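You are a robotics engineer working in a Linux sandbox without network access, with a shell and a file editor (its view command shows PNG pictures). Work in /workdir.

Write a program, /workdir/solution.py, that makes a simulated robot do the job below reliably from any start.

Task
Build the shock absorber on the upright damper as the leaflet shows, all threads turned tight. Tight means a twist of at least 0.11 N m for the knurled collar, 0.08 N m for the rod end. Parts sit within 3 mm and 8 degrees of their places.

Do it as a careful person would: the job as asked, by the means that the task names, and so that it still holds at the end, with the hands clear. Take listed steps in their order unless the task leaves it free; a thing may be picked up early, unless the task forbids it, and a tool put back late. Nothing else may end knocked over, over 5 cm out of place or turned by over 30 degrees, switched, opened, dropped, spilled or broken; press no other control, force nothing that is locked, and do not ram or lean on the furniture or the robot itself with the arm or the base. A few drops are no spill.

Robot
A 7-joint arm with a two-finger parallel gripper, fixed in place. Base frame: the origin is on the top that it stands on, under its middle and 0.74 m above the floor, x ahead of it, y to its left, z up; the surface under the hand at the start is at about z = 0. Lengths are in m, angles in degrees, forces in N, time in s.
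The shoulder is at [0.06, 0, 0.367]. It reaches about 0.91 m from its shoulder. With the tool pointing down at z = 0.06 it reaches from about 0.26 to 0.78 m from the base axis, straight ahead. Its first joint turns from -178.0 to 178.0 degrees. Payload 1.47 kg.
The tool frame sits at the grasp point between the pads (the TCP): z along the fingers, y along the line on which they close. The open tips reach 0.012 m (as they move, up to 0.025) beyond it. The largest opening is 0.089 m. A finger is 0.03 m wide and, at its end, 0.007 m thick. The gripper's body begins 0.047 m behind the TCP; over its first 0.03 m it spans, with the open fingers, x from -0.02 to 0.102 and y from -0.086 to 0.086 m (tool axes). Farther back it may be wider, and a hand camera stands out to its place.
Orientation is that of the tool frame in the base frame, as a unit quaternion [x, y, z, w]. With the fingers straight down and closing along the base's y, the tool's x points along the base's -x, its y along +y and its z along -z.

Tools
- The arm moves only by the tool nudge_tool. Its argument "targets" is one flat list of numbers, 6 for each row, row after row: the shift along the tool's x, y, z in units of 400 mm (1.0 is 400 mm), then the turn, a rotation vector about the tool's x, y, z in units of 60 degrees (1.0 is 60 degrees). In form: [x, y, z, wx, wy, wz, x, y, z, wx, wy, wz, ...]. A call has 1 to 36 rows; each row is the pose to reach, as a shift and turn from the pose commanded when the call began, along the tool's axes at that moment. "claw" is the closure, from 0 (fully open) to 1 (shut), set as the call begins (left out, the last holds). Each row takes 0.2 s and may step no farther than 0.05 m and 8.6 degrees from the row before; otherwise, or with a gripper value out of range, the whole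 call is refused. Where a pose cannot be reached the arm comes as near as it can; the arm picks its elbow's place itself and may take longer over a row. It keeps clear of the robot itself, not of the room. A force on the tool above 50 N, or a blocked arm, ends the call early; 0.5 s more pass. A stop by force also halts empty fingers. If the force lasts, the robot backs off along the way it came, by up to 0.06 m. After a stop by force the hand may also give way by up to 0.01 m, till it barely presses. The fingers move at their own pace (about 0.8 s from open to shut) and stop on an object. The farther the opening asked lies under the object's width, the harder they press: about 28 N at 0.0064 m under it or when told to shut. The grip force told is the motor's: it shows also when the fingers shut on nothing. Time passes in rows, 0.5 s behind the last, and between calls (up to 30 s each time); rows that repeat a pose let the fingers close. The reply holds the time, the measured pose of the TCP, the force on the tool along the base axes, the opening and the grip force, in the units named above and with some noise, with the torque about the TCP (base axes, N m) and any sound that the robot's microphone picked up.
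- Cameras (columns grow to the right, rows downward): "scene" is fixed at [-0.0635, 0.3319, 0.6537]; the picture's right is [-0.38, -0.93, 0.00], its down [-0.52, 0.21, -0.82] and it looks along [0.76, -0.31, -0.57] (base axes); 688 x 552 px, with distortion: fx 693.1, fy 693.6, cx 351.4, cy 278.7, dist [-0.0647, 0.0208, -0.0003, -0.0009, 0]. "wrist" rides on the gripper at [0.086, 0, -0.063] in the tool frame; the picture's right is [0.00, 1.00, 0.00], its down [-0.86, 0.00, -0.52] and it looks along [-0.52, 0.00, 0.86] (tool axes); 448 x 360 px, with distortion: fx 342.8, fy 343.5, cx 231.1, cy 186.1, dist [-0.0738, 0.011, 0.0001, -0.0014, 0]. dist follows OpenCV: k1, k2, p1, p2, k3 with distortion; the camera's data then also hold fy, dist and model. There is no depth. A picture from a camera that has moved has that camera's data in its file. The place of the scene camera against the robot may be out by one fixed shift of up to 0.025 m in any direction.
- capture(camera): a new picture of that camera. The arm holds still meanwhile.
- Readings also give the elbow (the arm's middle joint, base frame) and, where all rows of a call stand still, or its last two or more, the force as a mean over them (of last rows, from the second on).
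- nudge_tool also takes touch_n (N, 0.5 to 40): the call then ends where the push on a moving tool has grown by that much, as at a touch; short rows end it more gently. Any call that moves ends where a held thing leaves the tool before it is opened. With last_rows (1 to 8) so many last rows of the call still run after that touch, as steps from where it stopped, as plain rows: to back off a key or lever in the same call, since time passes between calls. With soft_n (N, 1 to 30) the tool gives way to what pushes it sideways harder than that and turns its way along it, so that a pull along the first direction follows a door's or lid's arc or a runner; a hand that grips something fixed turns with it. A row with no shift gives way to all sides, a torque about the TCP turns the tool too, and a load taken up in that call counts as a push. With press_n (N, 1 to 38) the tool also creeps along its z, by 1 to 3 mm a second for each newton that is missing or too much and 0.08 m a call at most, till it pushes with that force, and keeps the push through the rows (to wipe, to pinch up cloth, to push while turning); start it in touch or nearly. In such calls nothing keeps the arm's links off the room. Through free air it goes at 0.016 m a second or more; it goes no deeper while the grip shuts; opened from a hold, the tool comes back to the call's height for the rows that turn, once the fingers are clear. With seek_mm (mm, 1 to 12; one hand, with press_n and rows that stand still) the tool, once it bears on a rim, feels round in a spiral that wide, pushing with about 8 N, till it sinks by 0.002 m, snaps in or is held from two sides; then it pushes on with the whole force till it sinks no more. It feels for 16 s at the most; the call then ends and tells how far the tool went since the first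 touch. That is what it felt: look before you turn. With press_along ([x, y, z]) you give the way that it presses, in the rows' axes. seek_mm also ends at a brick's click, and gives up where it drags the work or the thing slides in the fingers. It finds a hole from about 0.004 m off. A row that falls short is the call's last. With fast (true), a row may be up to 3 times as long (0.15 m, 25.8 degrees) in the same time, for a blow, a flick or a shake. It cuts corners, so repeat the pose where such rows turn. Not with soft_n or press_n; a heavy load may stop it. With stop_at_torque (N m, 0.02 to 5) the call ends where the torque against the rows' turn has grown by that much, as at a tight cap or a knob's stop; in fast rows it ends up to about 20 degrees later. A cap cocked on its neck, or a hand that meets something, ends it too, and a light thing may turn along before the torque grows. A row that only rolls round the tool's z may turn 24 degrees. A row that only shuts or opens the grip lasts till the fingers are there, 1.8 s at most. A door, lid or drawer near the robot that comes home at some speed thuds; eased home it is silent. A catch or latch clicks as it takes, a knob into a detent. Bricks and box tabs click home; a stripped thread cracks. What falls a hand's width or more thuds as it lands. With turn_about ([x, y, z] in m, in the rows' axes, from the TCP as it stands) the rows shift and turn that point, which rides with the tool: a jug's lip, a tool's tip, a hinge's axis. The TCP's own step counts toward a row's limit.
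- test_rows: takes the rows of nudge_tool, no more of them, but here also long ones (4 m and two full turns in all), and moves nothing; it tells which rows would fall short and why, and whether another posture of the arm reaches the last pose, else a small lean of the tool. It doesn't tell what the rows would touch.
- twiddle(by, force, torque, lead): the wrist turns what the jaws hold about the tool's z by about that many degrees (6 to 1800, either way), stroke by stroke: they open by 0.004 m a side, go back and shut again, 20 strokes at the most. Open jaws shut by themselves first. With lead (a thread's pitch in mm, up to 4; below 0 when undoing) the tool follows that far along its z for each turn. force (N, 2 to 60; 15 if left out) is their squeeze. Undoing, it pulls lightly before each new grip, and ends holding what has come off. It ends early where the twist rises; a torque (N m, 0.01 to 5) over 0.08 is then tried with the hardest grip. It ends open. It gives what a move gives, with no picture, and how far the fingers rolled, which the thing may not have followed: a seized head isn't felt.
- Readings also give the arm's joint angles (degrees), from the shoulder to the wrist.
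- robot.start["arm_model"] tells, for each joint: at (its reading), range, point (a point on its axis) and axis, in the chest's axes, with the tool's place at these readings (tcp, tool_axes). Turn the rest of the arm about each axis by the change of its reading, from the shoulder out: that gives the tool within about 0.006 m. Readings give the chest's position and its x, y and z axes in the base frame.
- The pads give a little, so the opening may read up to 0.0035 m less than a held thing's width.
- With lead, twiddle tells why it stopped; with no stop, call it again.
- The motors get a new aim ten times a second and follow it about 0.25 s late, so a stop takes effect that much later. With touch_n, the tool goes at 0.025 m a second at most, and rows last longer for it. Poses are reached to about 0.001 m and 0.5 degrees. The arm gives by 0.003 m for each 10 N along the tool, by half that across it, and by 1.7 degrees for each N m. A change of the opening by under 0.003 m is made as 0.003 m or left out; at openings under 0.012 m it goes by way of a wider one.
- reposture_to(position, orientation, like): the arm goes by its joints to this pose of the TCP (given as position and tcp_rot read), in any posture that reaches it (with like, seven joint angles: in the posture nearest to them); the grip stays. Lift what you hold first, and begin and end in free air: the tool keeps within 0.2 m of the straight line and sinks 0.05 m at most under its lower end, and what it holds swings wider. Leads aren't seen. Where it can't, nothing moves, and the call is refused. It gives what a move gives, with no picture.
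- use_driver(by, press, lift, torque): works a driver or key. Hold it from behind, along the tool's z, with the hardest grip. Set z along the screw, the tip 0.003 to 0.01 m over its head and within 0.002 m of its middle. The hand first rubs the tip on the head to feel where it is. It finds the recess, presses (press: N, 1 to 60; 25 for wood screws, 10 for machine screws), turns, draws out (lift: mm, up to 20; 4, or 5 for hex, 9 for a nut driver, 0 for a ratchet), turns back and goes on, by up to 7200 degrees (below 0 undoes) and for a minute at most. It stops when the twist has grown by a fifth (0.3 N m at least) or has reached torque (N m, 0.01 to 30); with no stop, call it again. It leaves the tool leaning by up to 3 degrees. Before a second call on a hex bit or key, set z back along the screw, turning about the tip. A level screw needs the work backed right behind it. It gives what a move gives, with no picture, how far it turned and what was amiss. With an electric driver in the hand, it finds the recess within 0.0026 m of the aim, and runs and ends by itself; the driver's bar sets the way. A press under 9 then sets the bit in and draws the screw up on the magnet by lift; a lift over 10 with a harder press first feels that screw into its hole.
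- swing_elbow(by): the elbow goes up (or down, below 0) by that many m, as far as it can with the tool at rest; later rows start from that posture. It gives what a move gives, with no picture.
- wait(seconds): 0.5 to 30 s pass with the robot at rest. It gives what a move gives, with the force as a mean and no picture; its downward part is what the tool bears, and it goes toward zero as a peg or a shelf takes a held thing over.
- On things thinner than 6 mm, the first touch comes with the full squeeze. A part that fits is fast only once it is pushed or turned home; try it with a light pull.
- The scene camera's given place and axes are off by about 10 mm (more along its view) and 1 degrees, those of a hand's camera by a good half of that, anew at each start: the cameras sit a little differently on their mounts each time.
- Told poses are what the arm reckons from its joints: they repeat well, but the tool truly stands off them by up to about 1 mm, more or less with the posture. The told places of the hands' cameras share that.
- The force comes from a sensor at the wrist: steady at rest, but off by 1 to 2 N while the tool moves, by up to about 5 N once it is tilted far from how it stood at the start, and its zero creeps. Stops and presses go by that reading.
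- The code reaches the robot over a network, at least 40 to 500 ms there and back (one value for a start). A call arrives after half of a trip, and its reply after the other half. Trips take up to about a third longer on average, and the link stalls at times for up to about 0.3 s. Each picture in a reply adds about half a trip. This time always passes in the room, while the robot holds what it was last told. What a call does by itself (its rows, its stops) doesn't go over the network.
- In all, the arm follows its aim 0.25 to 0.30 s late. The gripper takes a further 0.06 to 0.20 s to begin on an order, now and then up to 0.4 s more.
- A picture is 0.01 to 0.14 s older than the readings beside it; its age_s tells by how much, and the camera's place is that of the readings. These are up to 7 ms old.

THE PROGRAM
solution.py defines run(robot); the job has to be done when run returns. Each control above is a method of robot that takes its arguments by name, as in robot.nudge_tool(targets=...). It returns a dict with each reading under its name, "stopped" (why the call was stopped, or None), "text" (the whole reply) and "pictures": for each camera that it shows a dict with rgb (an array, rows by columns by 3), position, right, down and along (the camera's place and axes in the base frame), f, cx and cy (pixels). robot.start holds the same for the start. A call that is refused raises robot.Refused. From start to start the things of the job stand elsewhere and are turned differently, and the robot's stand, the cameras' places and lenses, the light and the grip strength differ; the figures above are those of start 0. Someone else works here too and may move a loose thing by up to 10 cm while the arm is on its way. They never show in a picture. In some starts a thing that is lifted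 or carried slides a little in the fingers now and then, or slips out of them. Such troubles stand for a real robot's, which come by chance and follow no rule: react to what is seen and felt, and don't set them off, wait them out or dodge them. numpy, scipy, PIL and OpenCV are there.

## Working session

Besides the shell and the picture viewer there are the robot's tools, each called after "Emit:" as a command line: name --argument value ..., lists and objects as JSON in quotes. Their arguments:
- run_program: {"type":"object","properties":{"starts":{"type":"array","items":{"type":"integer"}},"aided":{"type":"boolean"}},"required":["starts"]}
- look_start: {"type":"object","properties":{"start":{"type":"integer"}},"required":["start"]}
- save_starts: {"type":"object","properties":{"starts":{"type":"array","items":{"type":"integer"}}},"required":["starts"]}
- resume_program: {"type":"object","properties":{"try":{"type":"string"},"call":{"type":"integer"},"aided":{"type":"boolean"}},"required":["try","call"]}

Start 0 reads:
time: 0.0
position: [0.3112, -0.2383, 0.3415]
tcp_rot: [-0.001, 1.0, 0.0, 0.0]
ft_force: [0.0, 0.0, 0.0]
torque: [0.0, 0.0, 0.0]
grip_width: 0.0888
grasp_force: 0.0
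joint angles: [-50.1, -24.9, 5.9, 138.4, 2.7, 66.3, 134.0]
elbow: [0.0161, 0.062, 0.6549]
chest position: [-0.0, 0.0, 0.3669]
chest axes: [[1.0, 0.0, 0.0], [0.0, 1.0, 0.0], [0.0, 0.0, 1.0]]
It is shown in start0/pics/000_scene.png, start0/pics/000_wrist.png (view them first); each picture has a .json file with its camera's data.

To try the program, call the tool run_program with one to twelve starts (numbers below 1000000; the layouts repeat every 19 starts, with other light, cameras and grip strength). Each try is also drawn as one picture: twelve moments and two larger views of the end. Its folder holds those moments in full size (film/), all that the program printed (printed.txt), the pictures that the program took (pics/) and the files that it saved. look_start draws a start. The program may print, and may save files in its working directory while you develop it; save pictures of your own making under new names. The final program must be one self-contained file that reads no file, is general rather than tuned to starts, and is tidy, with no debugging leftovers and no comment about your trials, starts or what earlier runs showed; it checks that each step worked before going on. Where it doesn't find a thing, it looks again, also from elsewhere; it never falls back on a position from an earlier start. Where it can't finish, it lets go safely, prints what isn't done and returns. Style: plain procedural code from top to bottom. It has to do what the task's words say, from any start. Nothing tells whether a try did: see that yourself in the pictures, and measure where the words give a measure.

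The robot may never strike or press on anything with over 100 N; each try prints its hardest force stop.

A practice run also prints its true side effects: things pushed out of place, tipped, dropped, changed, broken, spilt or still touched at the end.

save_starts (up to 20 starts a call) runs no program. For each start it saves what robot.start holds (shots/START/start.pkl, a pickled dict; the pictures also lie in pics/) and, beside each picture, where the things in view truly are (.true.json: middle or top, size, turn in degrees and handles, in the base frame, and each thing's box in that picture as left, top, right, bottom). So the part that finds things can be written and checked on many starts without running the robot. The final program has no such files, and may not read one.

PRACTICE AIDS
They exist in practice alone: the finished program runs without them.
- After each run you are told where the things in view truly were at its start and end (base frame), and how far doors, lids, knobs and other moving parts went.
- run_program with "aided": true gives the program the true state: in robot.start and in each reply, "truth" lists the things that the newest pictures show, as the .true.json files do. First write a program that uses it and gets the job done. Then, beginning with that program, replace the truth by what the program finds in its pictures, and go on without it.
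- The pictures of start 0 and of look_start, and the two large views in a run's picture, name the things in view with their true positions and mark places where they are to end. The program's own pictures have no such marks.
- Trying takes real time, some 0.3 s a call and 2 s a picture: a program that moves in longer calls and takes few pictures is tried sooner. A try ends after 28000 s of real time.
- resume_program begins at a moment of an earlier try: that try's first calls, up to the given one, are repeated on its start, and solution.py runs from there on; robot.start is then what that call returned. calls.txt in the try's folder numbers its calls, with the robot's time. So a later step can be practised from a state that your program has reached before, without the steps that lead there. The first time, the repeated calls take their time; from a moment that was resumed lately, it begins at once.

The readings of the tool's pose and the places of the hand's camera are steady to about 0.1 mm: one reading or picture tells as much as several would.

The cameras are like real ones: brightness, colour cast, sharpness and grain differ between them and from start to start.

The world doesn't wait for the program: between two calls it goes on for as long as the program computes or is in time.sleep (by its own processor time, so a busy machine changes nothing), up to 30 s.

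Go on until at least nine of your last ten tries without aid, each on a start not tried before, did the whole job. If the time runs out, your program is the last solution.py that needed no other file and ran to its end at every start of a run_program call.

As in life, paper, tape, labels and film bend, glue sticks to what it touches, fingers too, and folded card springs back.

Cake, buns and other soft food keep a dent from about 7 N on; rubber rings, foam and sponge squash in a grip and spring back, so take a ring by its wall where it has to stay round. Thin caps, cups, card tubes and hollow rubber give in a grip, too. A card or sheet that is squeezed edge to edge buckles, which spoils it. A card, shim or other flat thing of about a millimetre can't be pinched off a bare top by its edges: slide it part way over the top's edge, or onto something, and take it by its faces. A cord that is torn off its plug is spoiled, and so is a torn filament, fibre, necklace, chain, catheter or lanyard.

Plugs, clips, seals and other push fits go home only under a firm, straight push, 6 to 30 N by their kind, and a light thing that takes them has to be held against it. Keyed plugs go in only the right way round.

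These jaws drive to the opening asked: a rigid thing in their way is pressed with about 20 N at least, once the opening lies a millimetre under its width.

```bash
cd /workdir; ls -laR . | head -50; cat start0/pics/*.json; nproc; free -g; python3 -c "import cv2, scipy, numpy; print(cv2.__version__, scipy.__version__, numpy.__version__)"; pip list 2>/dev/null
```

```text
.:
total 16
drwxr-xr-x  4 agent agent 4096 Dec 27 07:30 .
drwxr-xr-x 22 root  root  4096 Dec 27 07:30 ..
drwxr-xr-x  2 agent agent 4096 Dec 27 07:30 pics
drwxr-xr-x  3 agent agent 4096 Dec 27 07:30 start0

./pics:
total 8
drwxr-xr-x 2 agent agent 4096 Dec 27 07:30 .
drwxr-xr-x 4 agent agent 4096 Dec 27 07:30 ..

./start0:
total 12
drwxr-xr-x 3 agent agent 4096 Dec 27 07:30 .
drwxr-xr-x 4 agent agent 4096 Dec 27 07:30 ..
drwxr-xr-x 2 agent agent 4096 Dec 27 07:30 pics

./start0/pics:
total 692
drwxr-xr-x 2 agent agent   4096 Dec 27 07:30 .
drwxr-xr-x 3 agent agent   4096 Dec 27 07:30 ..
-rw-r--r-- 1 agent agent    279 Jan  1  1970 000_scene.json
-rw-r--r-- 1 agent agent 452774 Jan  1  1970 000_scene.png
-rw-r--r-- 1 agent agent    272 Jan  1  1970 000_wrist.json
-rw-r--r-- 1 agent agent 233581 Jan  1  1970 000_wrist.png
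{"position": [-0.0635, 0.3319, 0.6537], "right": [-0.3786, -0.9255, 0.0], "down": [-0.524, 0.2144, -0.8243], "along": [0.7629, -0.3121, -0.5661], "f": 693.1, "cx": 351.4, "cy": 278.7, "fy": 693.6, "dist": [-0.0647, 0.0208, -0.0003, -0.0009, 0], "model": "radial", "age_s": 0.025}{"position": [0.2244, -0.2378, 0.4043], "right": [-0.0008, 1.0, -0.0005], "down": [0.8555, 0.0009, 0.5178], "along": [0.5178, 0.0, -0.8555], "f": 342.8, "cx": 231.1, "cy": 186.1, "fy": 343.5, "dist": [-0.0738, 0.011, 0.0001, -0.0014, 0], "model": "radial", "age_s": 0.047}2
               total        used        free      shared  buff/cache   available
Mem:               3           0           3           0           0           3
Swap:              0           0           0
4.12.0 1.16.1 2.3.5
```

View /workdir/start0/pics/000_scene.png

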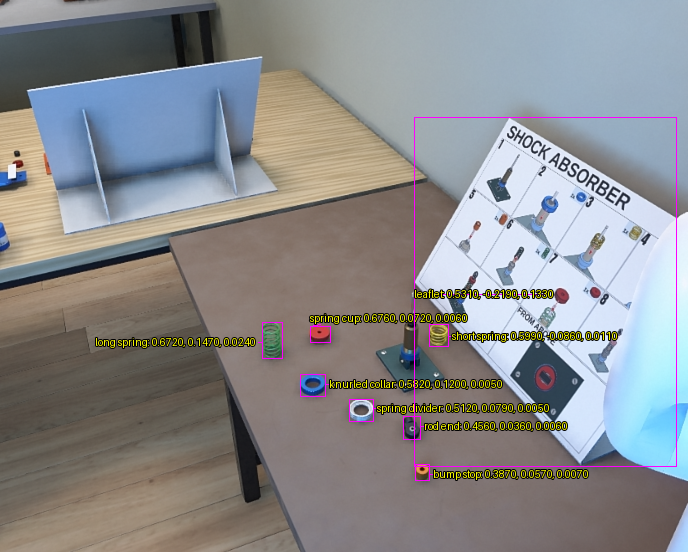

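View /workdir/start0/pics/000_wrist.png

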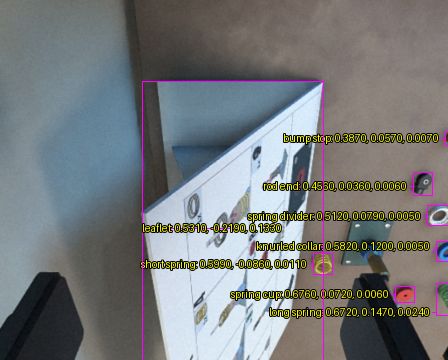

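Emit:
save_starts --starts '[0,1,2,3,4,5,6,7,8,9,10,11,12,13,14,15,16,17,18]'

```text
shots/0: start.pkl, pics/000_scene.true.json, pics/000_wrist.true.json
shots/1: start.pkl, pics/000_scene.true.json, pics/000_wrist.true.json
shots/2: start.pkl, pics/000_scene.true.json, pics/000_wrist.true.json
shots/3: start.pkl, pics/000_scene.true.json, pics/000_wrist.true.json
shots/4: start.pkl, pics/000_scene.true.json, pics/000_wrist.true.json
shots/5: start.pkl, pics/000_scene.true.json, pics/000_wrist.true.json
shots/6: start.pkl, pics/000_scene.true.json, pics/000_wrist.true.json
shots/7: start.pkl, pics/000_scene.true.json, pics/000_wrist.true.json
shots/8: start.pkl, pics/000_scene.true.json, pics/000_wrist.true.json
shots/9: start.pkl, pics/000_scene.true.json, pics/000_wrist.true.json
shots/10: start.pkl, pics/000_scene.true.json, pics/000_wrist.true.json
shots/11: start.pkl, pics/000_scene.true.json, pics/000_wrist.true.json
shots/12: start.pkl, pics/000_scene.true.json, pics/000_wrist.true.json
shots/13: start.pkl, pics/000_scene.true.json, pics/000_wrist.true.json
shots/14: start.pkl, pics/000_scene.true.json, pics/000_wrist.true.json
shots/15: start.pkl, pics/000_scene.true.json, pics/000_wrist.true.json
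shots/16: start.pkl, pics/000_scene.true.json, pics/000_wrist.true.json
shots/17: start.pkl, pics/000_scene.true.json, pics/000_wrist.true.json
shots/18: start.pkl, pics/000_scene.true.json, pics/000_wrist.true.json
```

```bash
cd /workdir; ls -R shots/0; cat shots/0/pics/000_scene.true.json; echo; python3 -c "
import pickle
s=pickle.load(open('shots/0/start.pkl','rb'))
for k,v in s.items():
    if k=='pictures':
        for c,p in v.items(): print(c,{a:(b if a!='rgb' else b.shape) for a,b in p.items()})
    else: print(k,v)
"
python3 -c "
import pickle,cv2,numpy as np
ims=[]
for i in range(19):
    s=pickle.load(open(f'shots/{i}/start.pkl','rb'))
    im=s['pictures']['scene']['rgb'][:,:,::-1].copy()
    print(i,im.shape,s['pictures']['wrist']['rgb'].shape,s['position'],s['tcp_rot'],s['pictures']['scene']['position'],s['pictures']['scene']['f'],s['pictures']['wrist']['f'])
    im=cv2.resize(im,(688,552))
    cv2.putText(im,str(i),(10,30),0,1,(0,0,255),2)
    ims.append(im)
ims.append(ims[0]*0)
import os
os.makedirs('w',exist_ok=True)
for k in range(0,20,4):
    cv2.imwrite(f'w/sc{k//4}.png',np.vstack([np.hstack(ims[k:k+2]),np.hstack(ims[k+2:k+4])]))
"
```

```text
shots/0:
pics
start.pkl

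shots/0/pics:
000_scene.json
000_scene.png
000_scene.true.json
000_wrist.json
000_wrist.png
000_wrist.true.json
{"time_s": 0.0, "things": [{"name": "short spring", "centre": [0.599, -0.086, 0.011], "size": [0.026, 0.026, 0.022], "yaw": 87.0, "tilt": 0, "foot_top_z": [0.0, 0.022], "box": [429, 324, 448, 346]}, {"name": "spring divider", "centre": [0.512, 0.079, 0.005], "size": [0.032, 0.032, 0.009], "yaw": -142.0, "tilt": 0, "foot_top_z": [0.0, 0.009], "box": [349, 399, 373, 421]}, {"name": "bump stop", "centre": [0.387, 0.057, 0.007], "size": [0.015, 0.015, 0.013], "yaw": 68.0, "tilt": 0, "foot_top_z": [0.0, 0.013], "box": [415, 464, 429, 480]}, {"name": "long spring", "centre": [0.672, 0.147, 0.024], "size": [0.026, 0.026, 0.048], "yaw": 160.0, "tilt": 0, "foot_top_z": [0.0, 0.048], "box": [262, 322, 282, 358]}, {"name": "spring cup", "centre": [0.676, 0.072, 0.006], "size": [0.03, 0.03, 0.012], "yaw": 105.0, "tilt": 0, "foot_top_z": [0.0, 0.012], "box": [310, 326, 330, 342]}, {"name": "knurled collar", "centre": [0.582, 0.12, 0.005], "size": [0.034, 0.034, 0.009], "yaw": -11.0, "tilt": 0, "foot_top_z": [0.0, 0.009], "box": [300, 374, 325, 396]}, {"name": "rod end", "centre": [0.456, 0.036, 0.006], "size": [0.019, 0.013, 0.03], "yaw": -103.0, "tilt": 94, "foot_top_z": [-0.001, 0.014], "box": [403, 416, 420, 439]}, {"name": "leaflet", "centre": [0.531, -0.219, 0.133], "size": [0.42, 0.193, 0.265], "yaw": -180.0, "tilt": 0, "foot_top_z": [0.0, 0.265], "box": [414, 117, 676, 466]}]}
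stopped None
text time: 0.0
position: [0.3112, -0.2383, 0.3415]
tcp_rot: [-0.001, 1.0, 0.0, 0.0]
ft_force: [0.0, 0.0, 0.0]
torque: [0.0, 0.0, 0.0]
grip_width: 0.0888
grasp_force: 0.0
joint angles: [-50.1, -24.9, 5.9, 138.4, 2.7, 66.3, 134.0]
elbow: [0.0161, 0.062, 0.6549]
chest position: [-0.0, 0.0, 0.3669]
chest axes: [[1.0, 0.0, 0.0], [0.0, 1.0, 0.0], [0.0, 0.0, 1.0]]
time 0.0
position [0.3112, -0.2383, 0.3415]
tcp_rot [-0.001, 1.0, 0.0, 0.0]
ft_force [0.0, 0.0, 0.0]
torque [0.0, 0.0, 0.0]
grip_width 0.0888
grasp_force 0.0
joint angles [-50.1, -24.9, 5.9, 138.4, 2.7, 66.3, 134.0]
elbow [0.0161, 0.062, 0.6549]
chest position [-0.0, 0.0, 0.3669]
chest axes [[1.0, 0.0, 0.0], [0.0, 1.0, 0.0], [0.0, 0.0, 1.0]]
scene {'position': array([-0.0635,  0.3319,  0.6537]), 'right': array([-0.3786, -0.9255,  0.    ]), 'down': array([-0.524 ,  0.2144, -0.8243]), 'along': array([ 0.7629, -0.3121, -0.5661]), 'f': 693.1, 'cx': 351.4, 'cy': 278.7, 'fy': 693.6, 'dist': array([-0.0647,  0.0208, -0.0003, -0.0009,  0.    ]), 'model': 'radial', 'age_s': 0.025, 'rgb': (552, 688, 3)}
wrist {'position': array([ 0.2244, -0.2378,  0.4043]), 'right': array([-8.e-04,  1.e+00, -5.e-04]), 'down': array([0.8555, 0.0009, 0.5178]), 'along': array([ 0.5178,  0.    , -0.8555]), 'f': 342.8, 'cx': 231.1, 'cy': 186.1, 'fy': 343.5, 'dist': array([-0.0738,  0.011 ,  0.0001, -0.0014,  0.    ]), 'model': 'radial', 'age_s': 0.047, 'rgb': (360, 448, 3)}
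arm_model {'at': [-50.12, -24.85, 5.86, 138.42, 2.69, 66.29, 134.04], 'range': [[-175.0, 175.0], [-116.0, 118.0], [-175.0, 175.0], [-3.0, 181.0], [-175.0, 175.0], [-95.0, 178.0], [-175.0, 175.0]], 'point': [[0.06, 0.0, 0.0], [0.06, 0.0, 0.0], [-0.019, 0.0945, 0.2659], [0.0155, 0.0616, 0.2879], [0.2582, -0.1834, 0.2213], [0.2582, -0.1834, 0.2213], [0.3111, -0.238, 0.1244]], 'axis': [[0.0, 0.0, 1.0], [0.7674, 0.6411, 0.0], [-0.2695, 0.3225, 0.9074], [0.704, 0.7089, -0.0429], [0.6376, -0.6576, -0.4013], [0.718, 0.6961, 0.0001], [0.0007, -0.0005, -1.0]], 'slides': [False, False, False, False, False, False, False], 'tcp': [0.3112, -0.2381, -0.0254], 'tool_axes': [[-1.0, -0.0012, -0.0007], [-0.0012, 1.0, -0.0005], [0.0007, -0.0005, -1.0]]}
0 (552, 688, 3) (360, 448, 3) [0.3112, -0.2383, 0.3415] [-0.001, 1.0, 0.0, 0.0] [-0.0635  0.3319  0.6537] 693.1 342.8
1 (552, 688, 3) (360, 448, 3) [0.3296, 0.1388, 0.3154] [0.001, 1.0, -0.001, 0.0] [0.6883 1.0377 0.6142] 631.0 342.8
2 (552, 688, 3) (360, 448, 3) [0.311, -0.1971, 0.3182] [0.0, 1.0, 0.0, 0.0] [0.8754 0.4746 0.7992] 633.2 342.8
3 (552, 688, 3) (360, 448, 3) [0.3106, 0.3728, 0.3661] [0.0, 1.0, 0.0, 0.0] [0.4888 0.7878 0.7838] 695.0 342.8
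4 (552, 688, 3) (360, 448, 3) [0.2016, -0.4678, 0.4184] [0.0, 1.0, 0.0, 0.0] [ 1.0019 -0.294   1.1372] 695.0 342.8
5 (552, 688, 3) (360, 448, 3) [0.2857, -0.2992, 0.357] [-0.001, 1.0, 0.0, 0.0] [0.2322 0.2677 0.8191] 676.1 342.8
6 (552, 688, 3) (360, 448, 3) [0.3945, 0.242, 0.3565] [0.0, 1.0, 0.0, 0.0] [-0.4447  0.3671  0.6124] 681.0 342.8
7 (552, 688, 3) (360, 448, 3) [0.3945, 0.0371, 0.3781] [0.0, 1.0, 0.0, 0.0] [0.4778 0.8843 0.8634] 695.0 342.8
8 (552, 688, 3) (360, 448, 3) [0.4758, -0.2387, 0.3967] [0.0, 1.0, 0.0, 0.0] [ 1.0444 -0.3986  0.7639] 685.1 342.8
9 (552, 688, 3) (360, 448, 3) [0.1024, 0.4852, 0.3842] [0.0, 1.0, 0.0, 0.0] [0.3367 1.1194 0.6986] 695.0 342.8
10 (552, 688, 3) (360, 448, 3) [0.4606, -0.0491, 0.343] [0.0, 1.0, 0.0, 0.001] [1.025  0.4046 0.7759] 695.0 342.8
11 (552, 688, 3) (360, 448, 3) [0.4536, -0.0927, 0.3422] [0.0, 1.0, -0.001, -0.001] [0.0641 0.4958 0.7981] 677.9 342.8
12 (552, 688, 3) (360, 448, 3) [0.28, -0.2465, 0.3449] [0.0, 1.0, 0.0, 0.0] [ 0.3274 -0.8841  0.7974] 679.8 342.8
13 (552, 688, 3) (360, 448, 3) [0.4446, -0.0114, 0.4197] [0.0, 1.0, 0.0, 0.0] [-0.641   0.1624  0.8231] 695.0 342.8
14 (552, 688, 3) (360, 448, 3) [0.088, -0.3816, 0.316] [0.0, 1.0, 0.0, 0.0] [ 0.8838 -0.4795  0.6872] 677.7 342.8
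15 (552, 688, 3) (360, 448, 3) [0.4498, 0.0409, 0.3961] [0.0, 1.0, -0.001, 0.0] [0.2366 0.2551 0.7718] 695.0 342.8
16 (552, 688, 3) (360, 448, 3) [0.4508, -0.1054, 0.3296] [-0.001, 1.0, 0.0, 0.0] [-0.0855  0.5025  0.6707] 695.0 342.8
17 (552, 688, 3) (360, 448, 3) [0.4588, 0.1671, 0.358] [0.0, 1.0, 0.0, 0.0] [0.4099 0.9776 0.6355] 660.8 342.8
18 (552, 688, 3) (360, 448, 3) [0.107, -0.5214, 0.4123] [0.0, 1.0, 0.0, 0.0] [ 0.8927 -0.428   0.7206] 641.6 342.8
```

View /workdir/w/sc0.png

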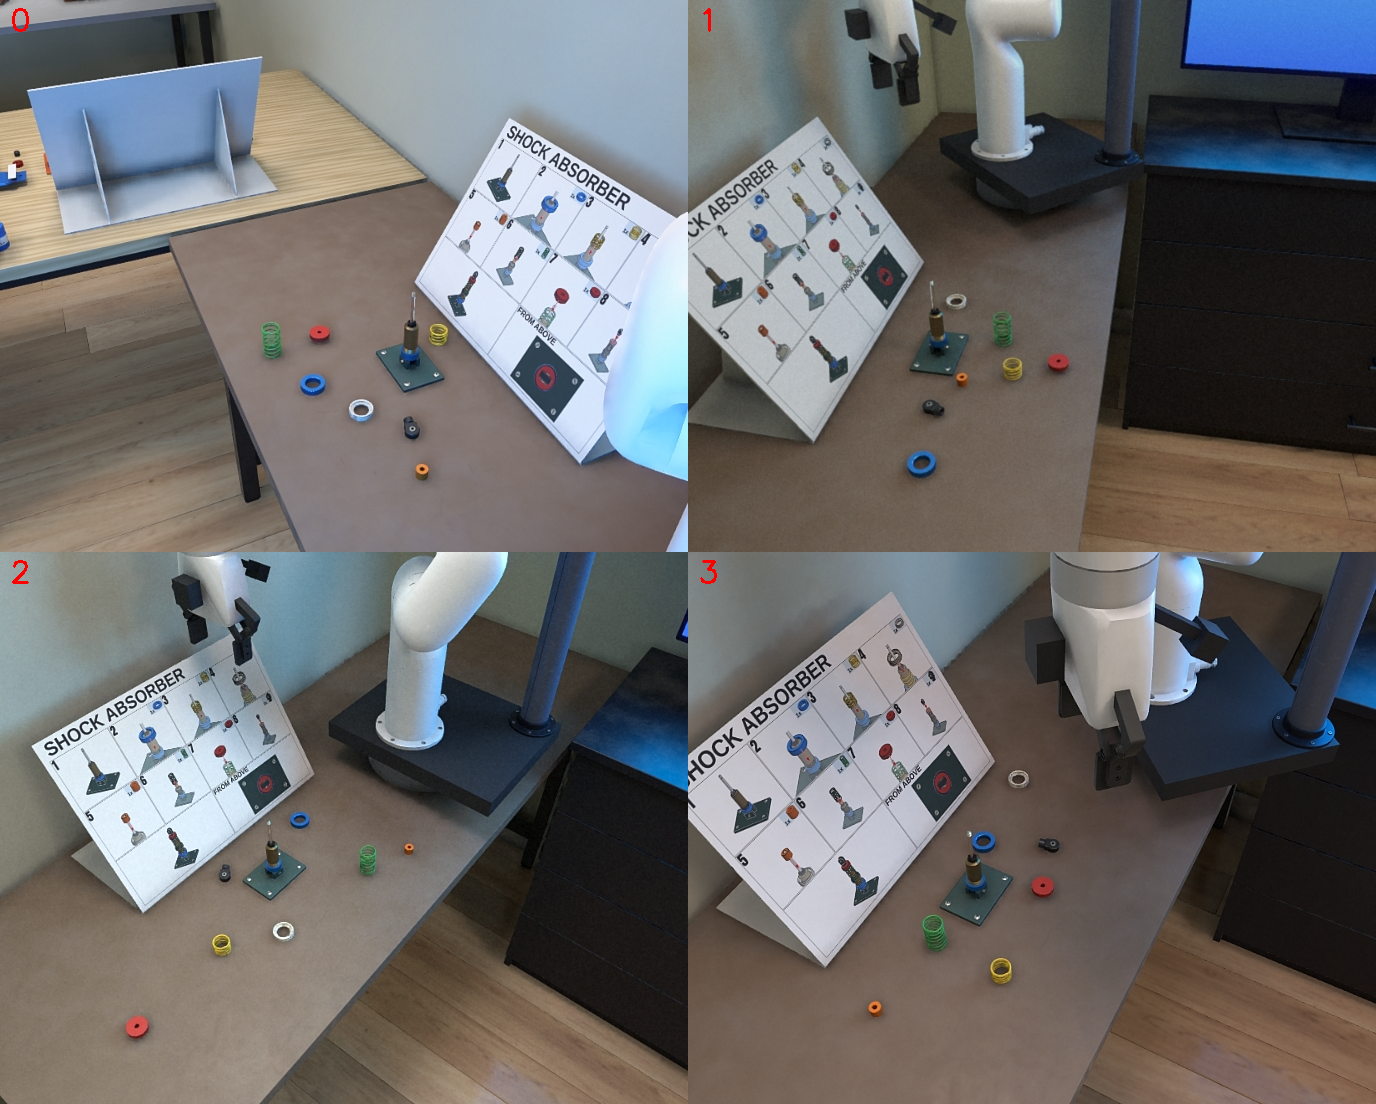

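View /workdir/w/sc1.png

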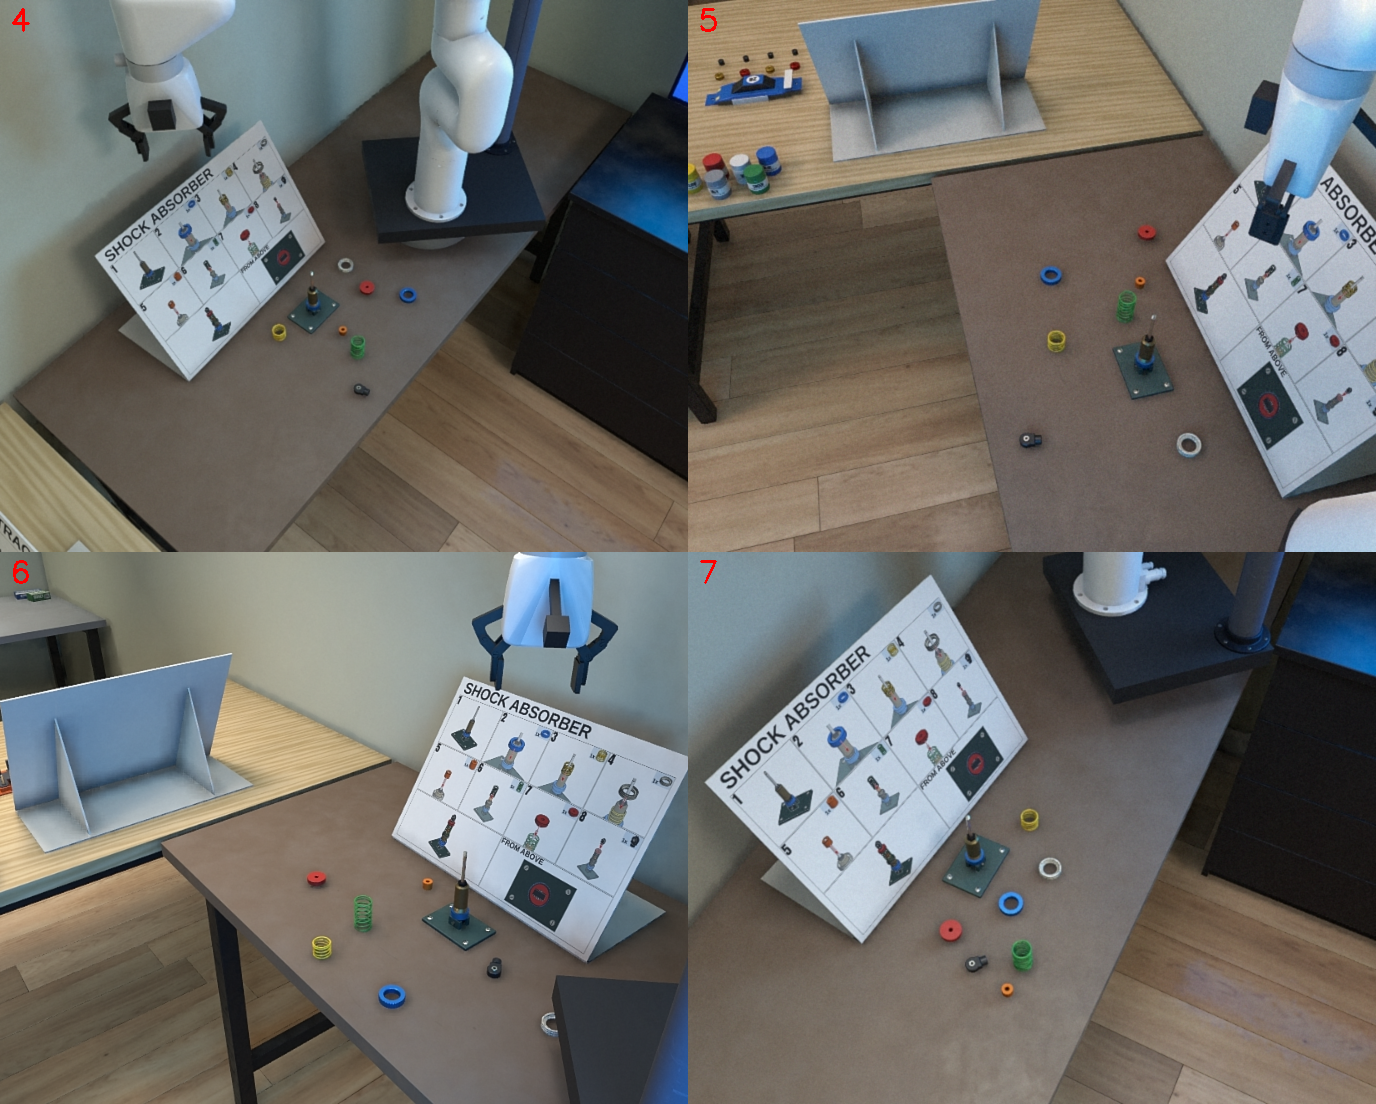

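View /workdir/w/sc2.png

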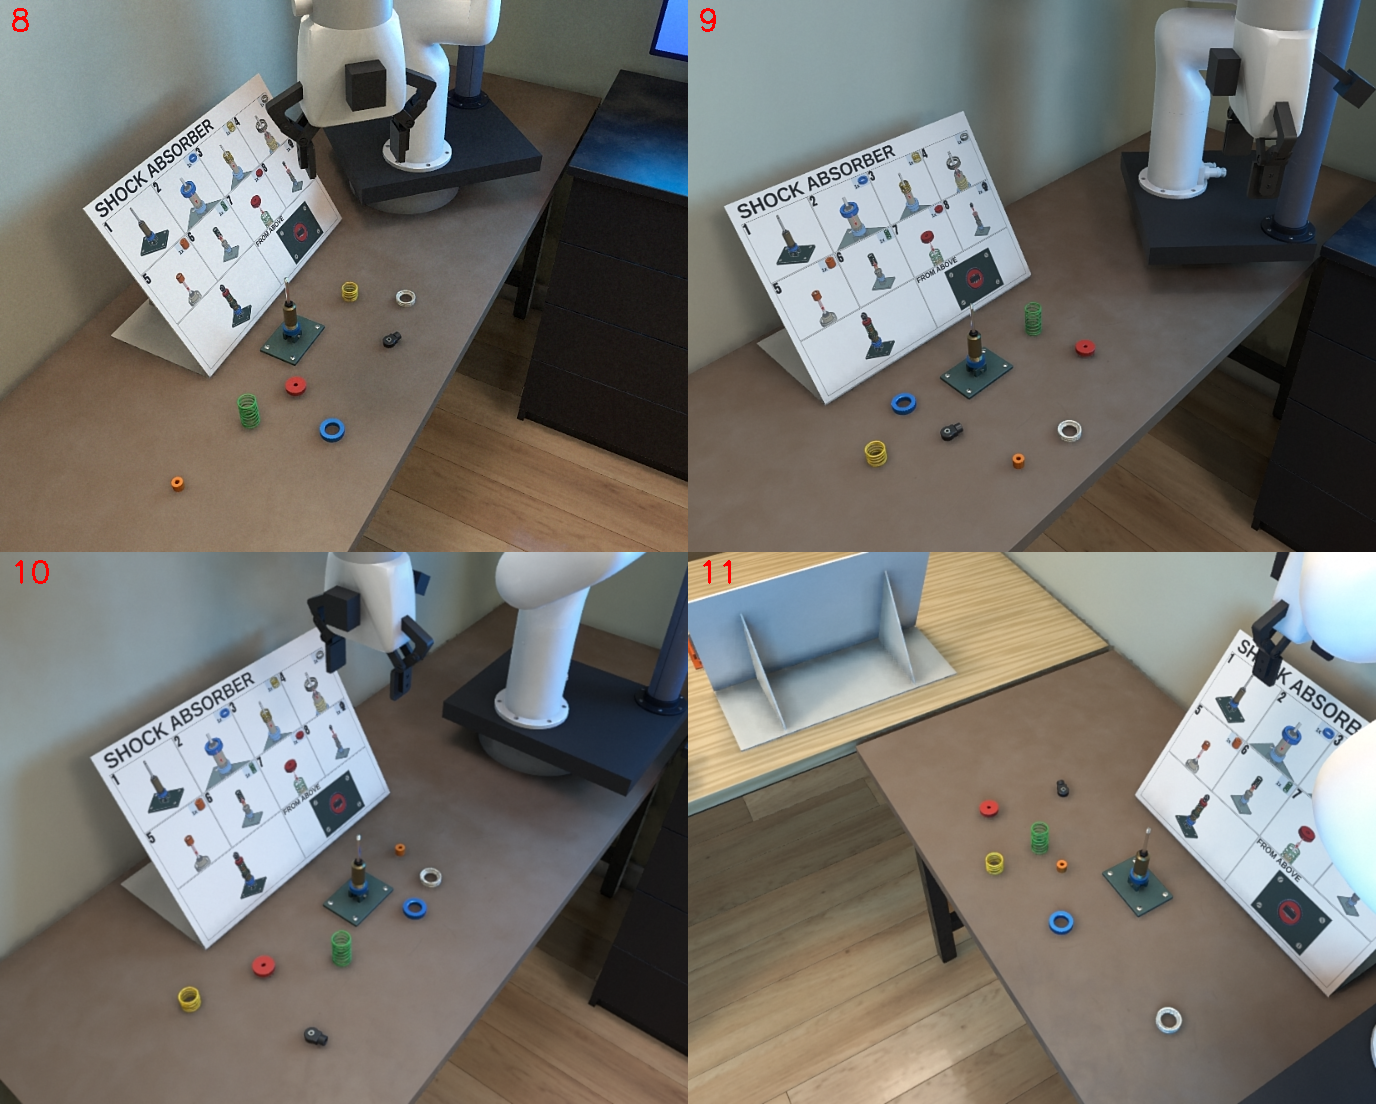

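View /workdir/w/sc3.png

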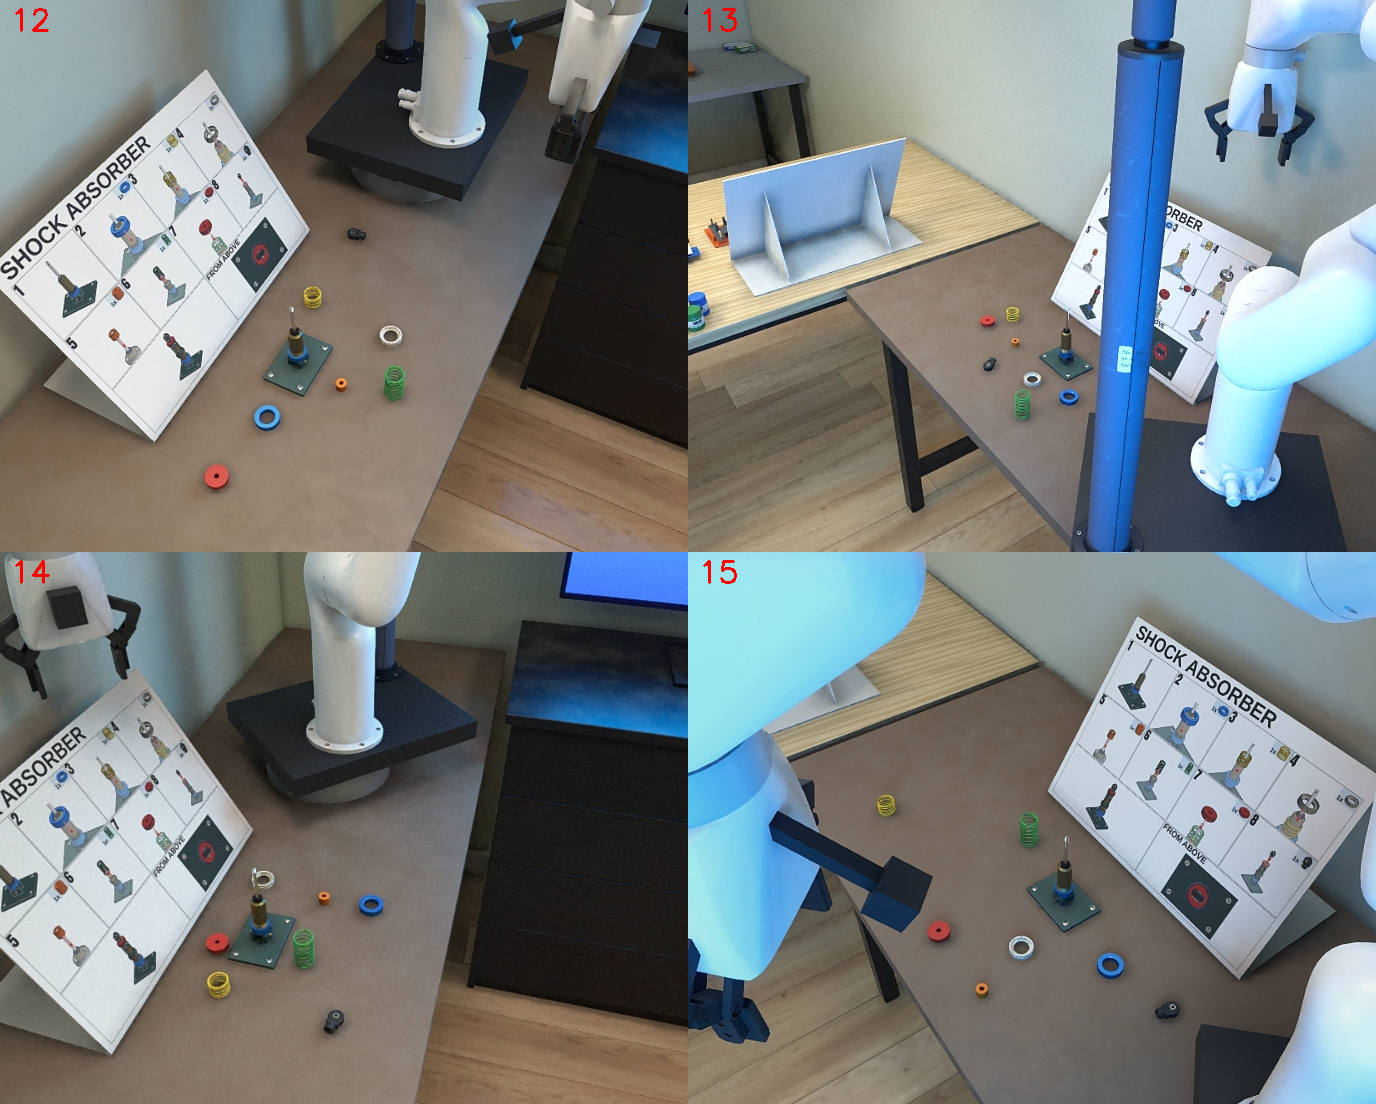

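View /workdir/w/sc4.png

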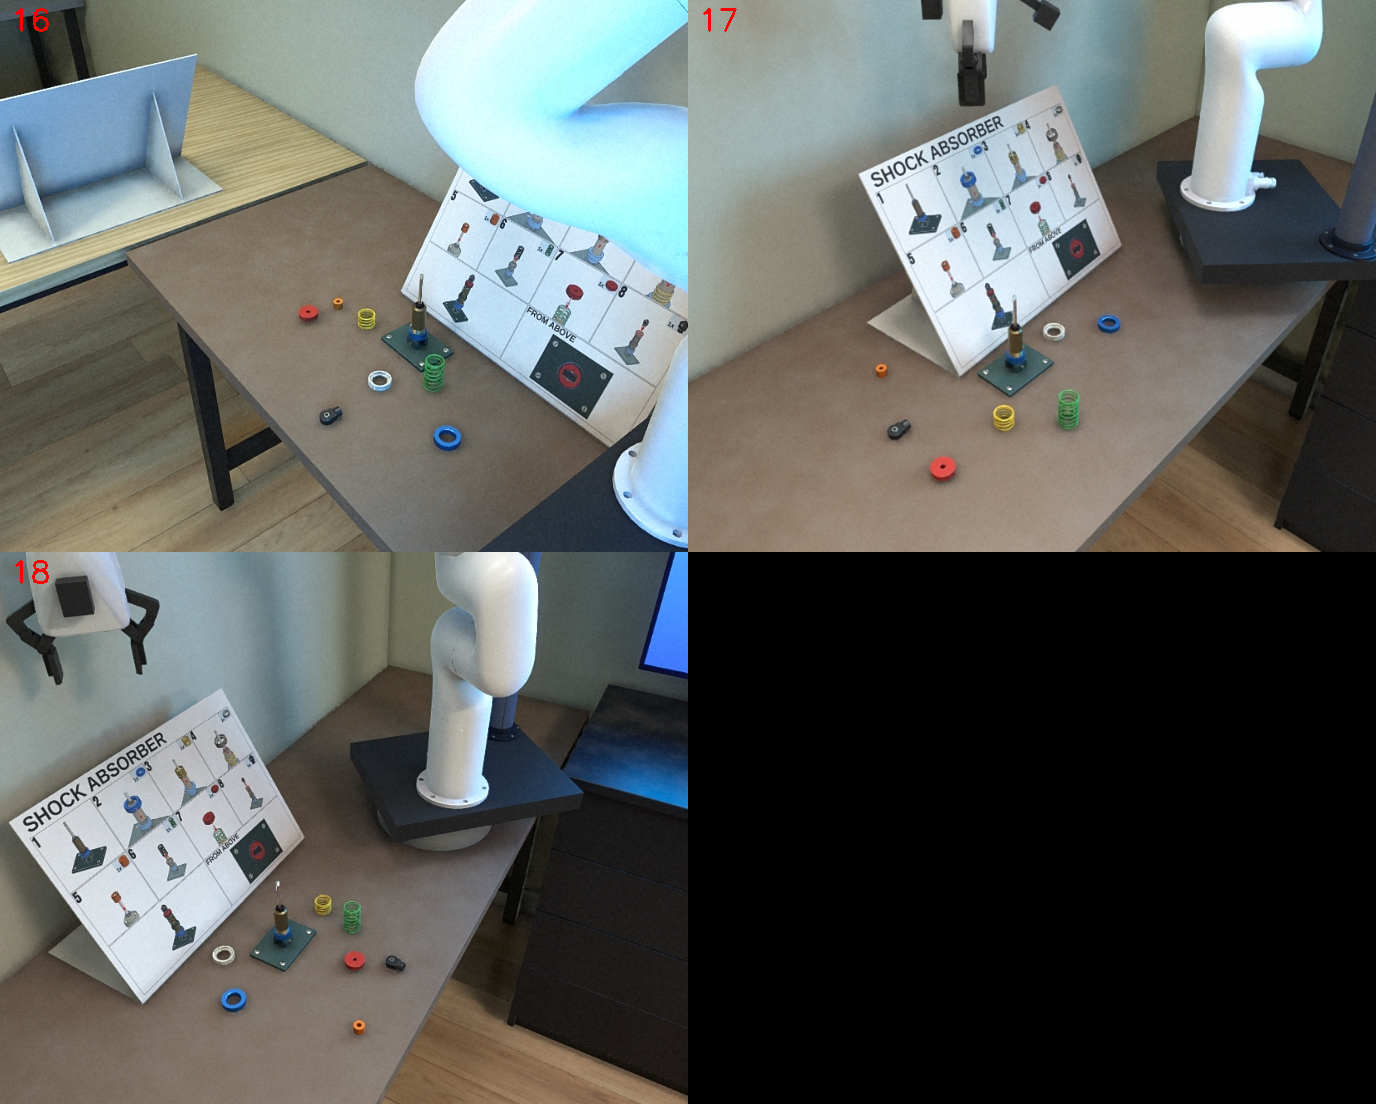

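```bash
cd /workdir; python3 -c "
import json
for i in range(19):
    d={}
    for c in ['scene','wrist']:
        for t in json.load(open(f'shots/{i}/pics/000_{c}.true.json'))['things']:
            d[t['name']]=t
    print(i, ' | '.join(f\"{k[:9]} {v['centre'][0]:.3f} {v['centre'][1]:.3f}\"+(f\" z{v['foot_top_z'][0]} y{v['yaw']} t{v['tilt']}\" if k in('leaflet','rod end') else '') for k,v in sorted(d.items())))
print(set(d))
"
```

```text
0 bump stop 0.387 0.057 | knurled c 0.582 0.120 | leaflet 0.531 -0.219 z0.0 y-180.0 t0 | long spri 0.672 0.147 | rod end 0.456 0.036 z-0.001 y-103.0 t94 | short spr 0.599 -0.086 | spring cu 0.676 0.072 | spring di 0.512 0.079
1 bump stop 0.418 0.459 | knurled c 0.528 0.557 | leaflet 0.542 0.232 z0.0 y-135.0 t0 | long spri 0.323 0.416 | rod end 0.475 0.483 z-0.001 y24.0 t94 | short spr 0.351 0.485 | spring cu 0.289 0.508 | spring di 0.335 0.292
2 bump stop 0.232 0.126 | knurled c 0.297 -0.068 | leaflet 0.395 -0.224 z0.0 y-180.0 t0 | long spri 0.309 0.094 | rod end 0.468 -0.083 z-0.001 y129.0 t94 | short spr 0.571 0.017 | spring cu 0.736 0.020 | spring di 0.493 0.070
3 bump stop 0.571 0.379 | knurled c 0.384 0.162 | long spri 0.481 0.306 | rod end 0.296 0.196 z-0.001 y-121.0 t94 | short spr 0.413 0.375 | spring cu 0.326 0.265 | spring di 0.302 0.055
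4 bump stop 0.300 -0.219 | knurled c 0.227 -0.078 | leaflet 0.159 -0.445 z0.0 y138.0 t0 | long spri 0.350 -0.197 | rod end 0.432 -0.199 z-0.001 y-32.0 t94 | short spr 0.293 -0.343 | spring cu 0.202 -0.159 | spring di 0.137 -0.196
5 bump stop 0.458 -0.415 | knurled c 0.589 -0.356 | leaflet 0.227 -0.402 z0.0 y135.0 t0 | long spri 0.451 -0.347 | rod end 0.464 -0.090 z-0.001 y122.0 t94 | short spr 0.514 -0.245 | spring cu 0.497 -0.522 | spring di 0.279 -0.193
6 bump stop 0.438 0.362 | knurled c 0.186 0.400 | leaflet 0.499 0.216 z0.0 y-137.0 t0 | long spri 0.328 0.453 | rod end 0.252 0.267 z-0.001 y-104.0 t94 | short spr 0.262 0.502 | spring cu 0.432 0.538 | spring di 0.159 0.201
7 bump stop 0.427 0.582 | knurled c 0.385 0.464 | leaflet 0.494 0.247 z0.0 y-140.0 t0 | long spri 0.395 0.550 | rod end 0.455 0.533 z-0.001 y93.0 t94 | short spr 0.318 0.342 | spring cu 0.475 0.477 | spring di 0.315 0.428
8 bump stop 0.557 -0.506 | knurled c 0.533 -0.294 | long spri 0.483 -0.398 | rod end 0.401 -0.164 z-0.001 y22.0 t94 | short spr 0.285 -0.197 | spring cu 0.447 -0.325 | spring di 0.321 -0.112
9 bump stop 0.355 0.556 | knurled c 0.513 0.447 | long spri 0.328 0.292 | rod end 0.443 0.502 z-0.001 y120.0 t94 | short spr 0.537 0.540 | spring cu 0.250 0.345 | spring di 0.286 0.506
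10 bump stop 0.402 -0.027 | knurled c 0.483 0.058 | leaflet 0.510 -0.219 z0.0 y180.0 t0 | long spri 0.614 0.030 | rod end 0.728 0.082 z-0.001 y12.0 t94 | short spr 0.791 -0.077 | spring cu 0.693 -0.040 | spring di 0.419 0.042
11 bump stop 0.548 0.157 | knurled c 0.468 0.210 | leaflet 0.400 -0.121 z0.0 y-180.0 t0 | long spri 0.599 0.164 | rod end 0.681 0.070 z-0.001 y-109.0 t94 | short spr 0.602 0.241 | spring cu 0.703 0.194 | spring di 0.275 0.173
12 bump stop 0.101 -0.473 | knurled c 0.036 -0.560 | long spri 0.168 -0.449 | rod end -0.005 -0.212 z-0.001 y-82.0 t94 | short spr -0.004 -0.360 | spring cu 0.023 -0.659 | spring di 0.128 -0.369
13 bump stop 0.418 0.385 | knurled c 0.277 0.261 | leaflet 0.508 0.121 z0.0 y-135.0 t0 | long spri 0.224 0.336 | rod end 0.345 0.421 z-0.001 y-107.0 t94 | short spr 0.509 0.407 | spring cu 0.481 0.454 | spring di 0.316 0.334
14 bump stop 0.294 -0.168 | knurled c 0.337 -0.117 | leaflet 0.176 -0.410 z0.0 y134.0 t0 | long spri 0.376 -0.241 | rod end 0.479 -0.254 z-0.001 y-147.0 t94 | short spr 0.364 -0.353 | spring cu 0.298 -0.329 | spring di 0.214 -0.226
15 bump stop 0.391 -0.181 | knurled c 0.239 -0.247 | long spri 0.382 -0.445 | rod end 0.163 -0.196 z-0.001 y-58.0 t94 | short spr 0.611 -0.468 | spring cu 0.467 -0.256 | spring di 0.356 -0.254
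16 bump stop 0.608 0.016 | knurled c 0.310 0.067 | leaflet 0.366 -0.179 z0.0 y180.0 t0 | long spri 0.392 0.016 | rod end 0.429 0.161 z-0.001 y176.0 t94 | short spr 0.549 0.007 | spring cu 0.616 0.067 | spring di 0.440 0.070
17 bump stop 0.599 0.316 | knurled c 0.272 0.226 | leaflet 0.429 0.107 z0.0 y-130.0 t0 | long spri 0.349 0.415 | rod end 0.563 0.423 z-0.001 y130.0 t94 | short spr 0.431 0.414 | spring cu 0.503 0.487 | spring di 0.356 0.241
18 bump stop 0.421 -0.277 | knurled c 0.330 -0.430 | leaflet 0.086 -0.473 z0.0 y135.0 t0 | long spri 0.240 -0.234 | rod end 0.330 -0.195 z-0.001 y-50.0 t94 | short spr 0.189 -0.268 | spring cu 0.311 -0.250 | spring di 0.245 -0.434
{'knurled collar', 'leaflet', 'spring cup', 'short spring', 'bump stop', 'long spring', 'rod end', 'spring divider'}
```

Emit:
look_start --start 7

```text
time: 0.0
position: [0.3945, 0.0371, 0.3781]
tcp_rot: [0.0, 1.0, 0.0, 0.0]
ft_force: [0.0, 0.0, 0.0]
torque: [0.0, 0.0, 0.0]
grip_width: 0.0887
grasp_force: 0.0
joint angles: [68.6, -44.8, -46.1, 132.7, -30.8, 83.0, -143.7]
elbow: [0.029, -0.1819, 0.601]
chest position: [-0.0001, 0.0, 0.367]
chest axes: [[1.0, 0.0, 0.0], [0.0, 1.0, 0.0], [0.0, 0.0, 1.0]]
pictures: runs/002_start7/pics/000_scene.png, runs/002_start7/pics/000_wrist.png
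```

```bash
cd /workdir; python3 -c "
import pickle,cv2,numpy as np
s=pickle.load(open('shots/7/start.pkl','rb'))
im=s['pictures']['scene']['rgb'][:,:,::-1]
cv2.imwrite('w/a.png',cv2.resize(im[10:460,0:420],None,fx=3,fy=3,interpolation=cv2.INTER_CUBIC))
"
```

```text
(no output)
```

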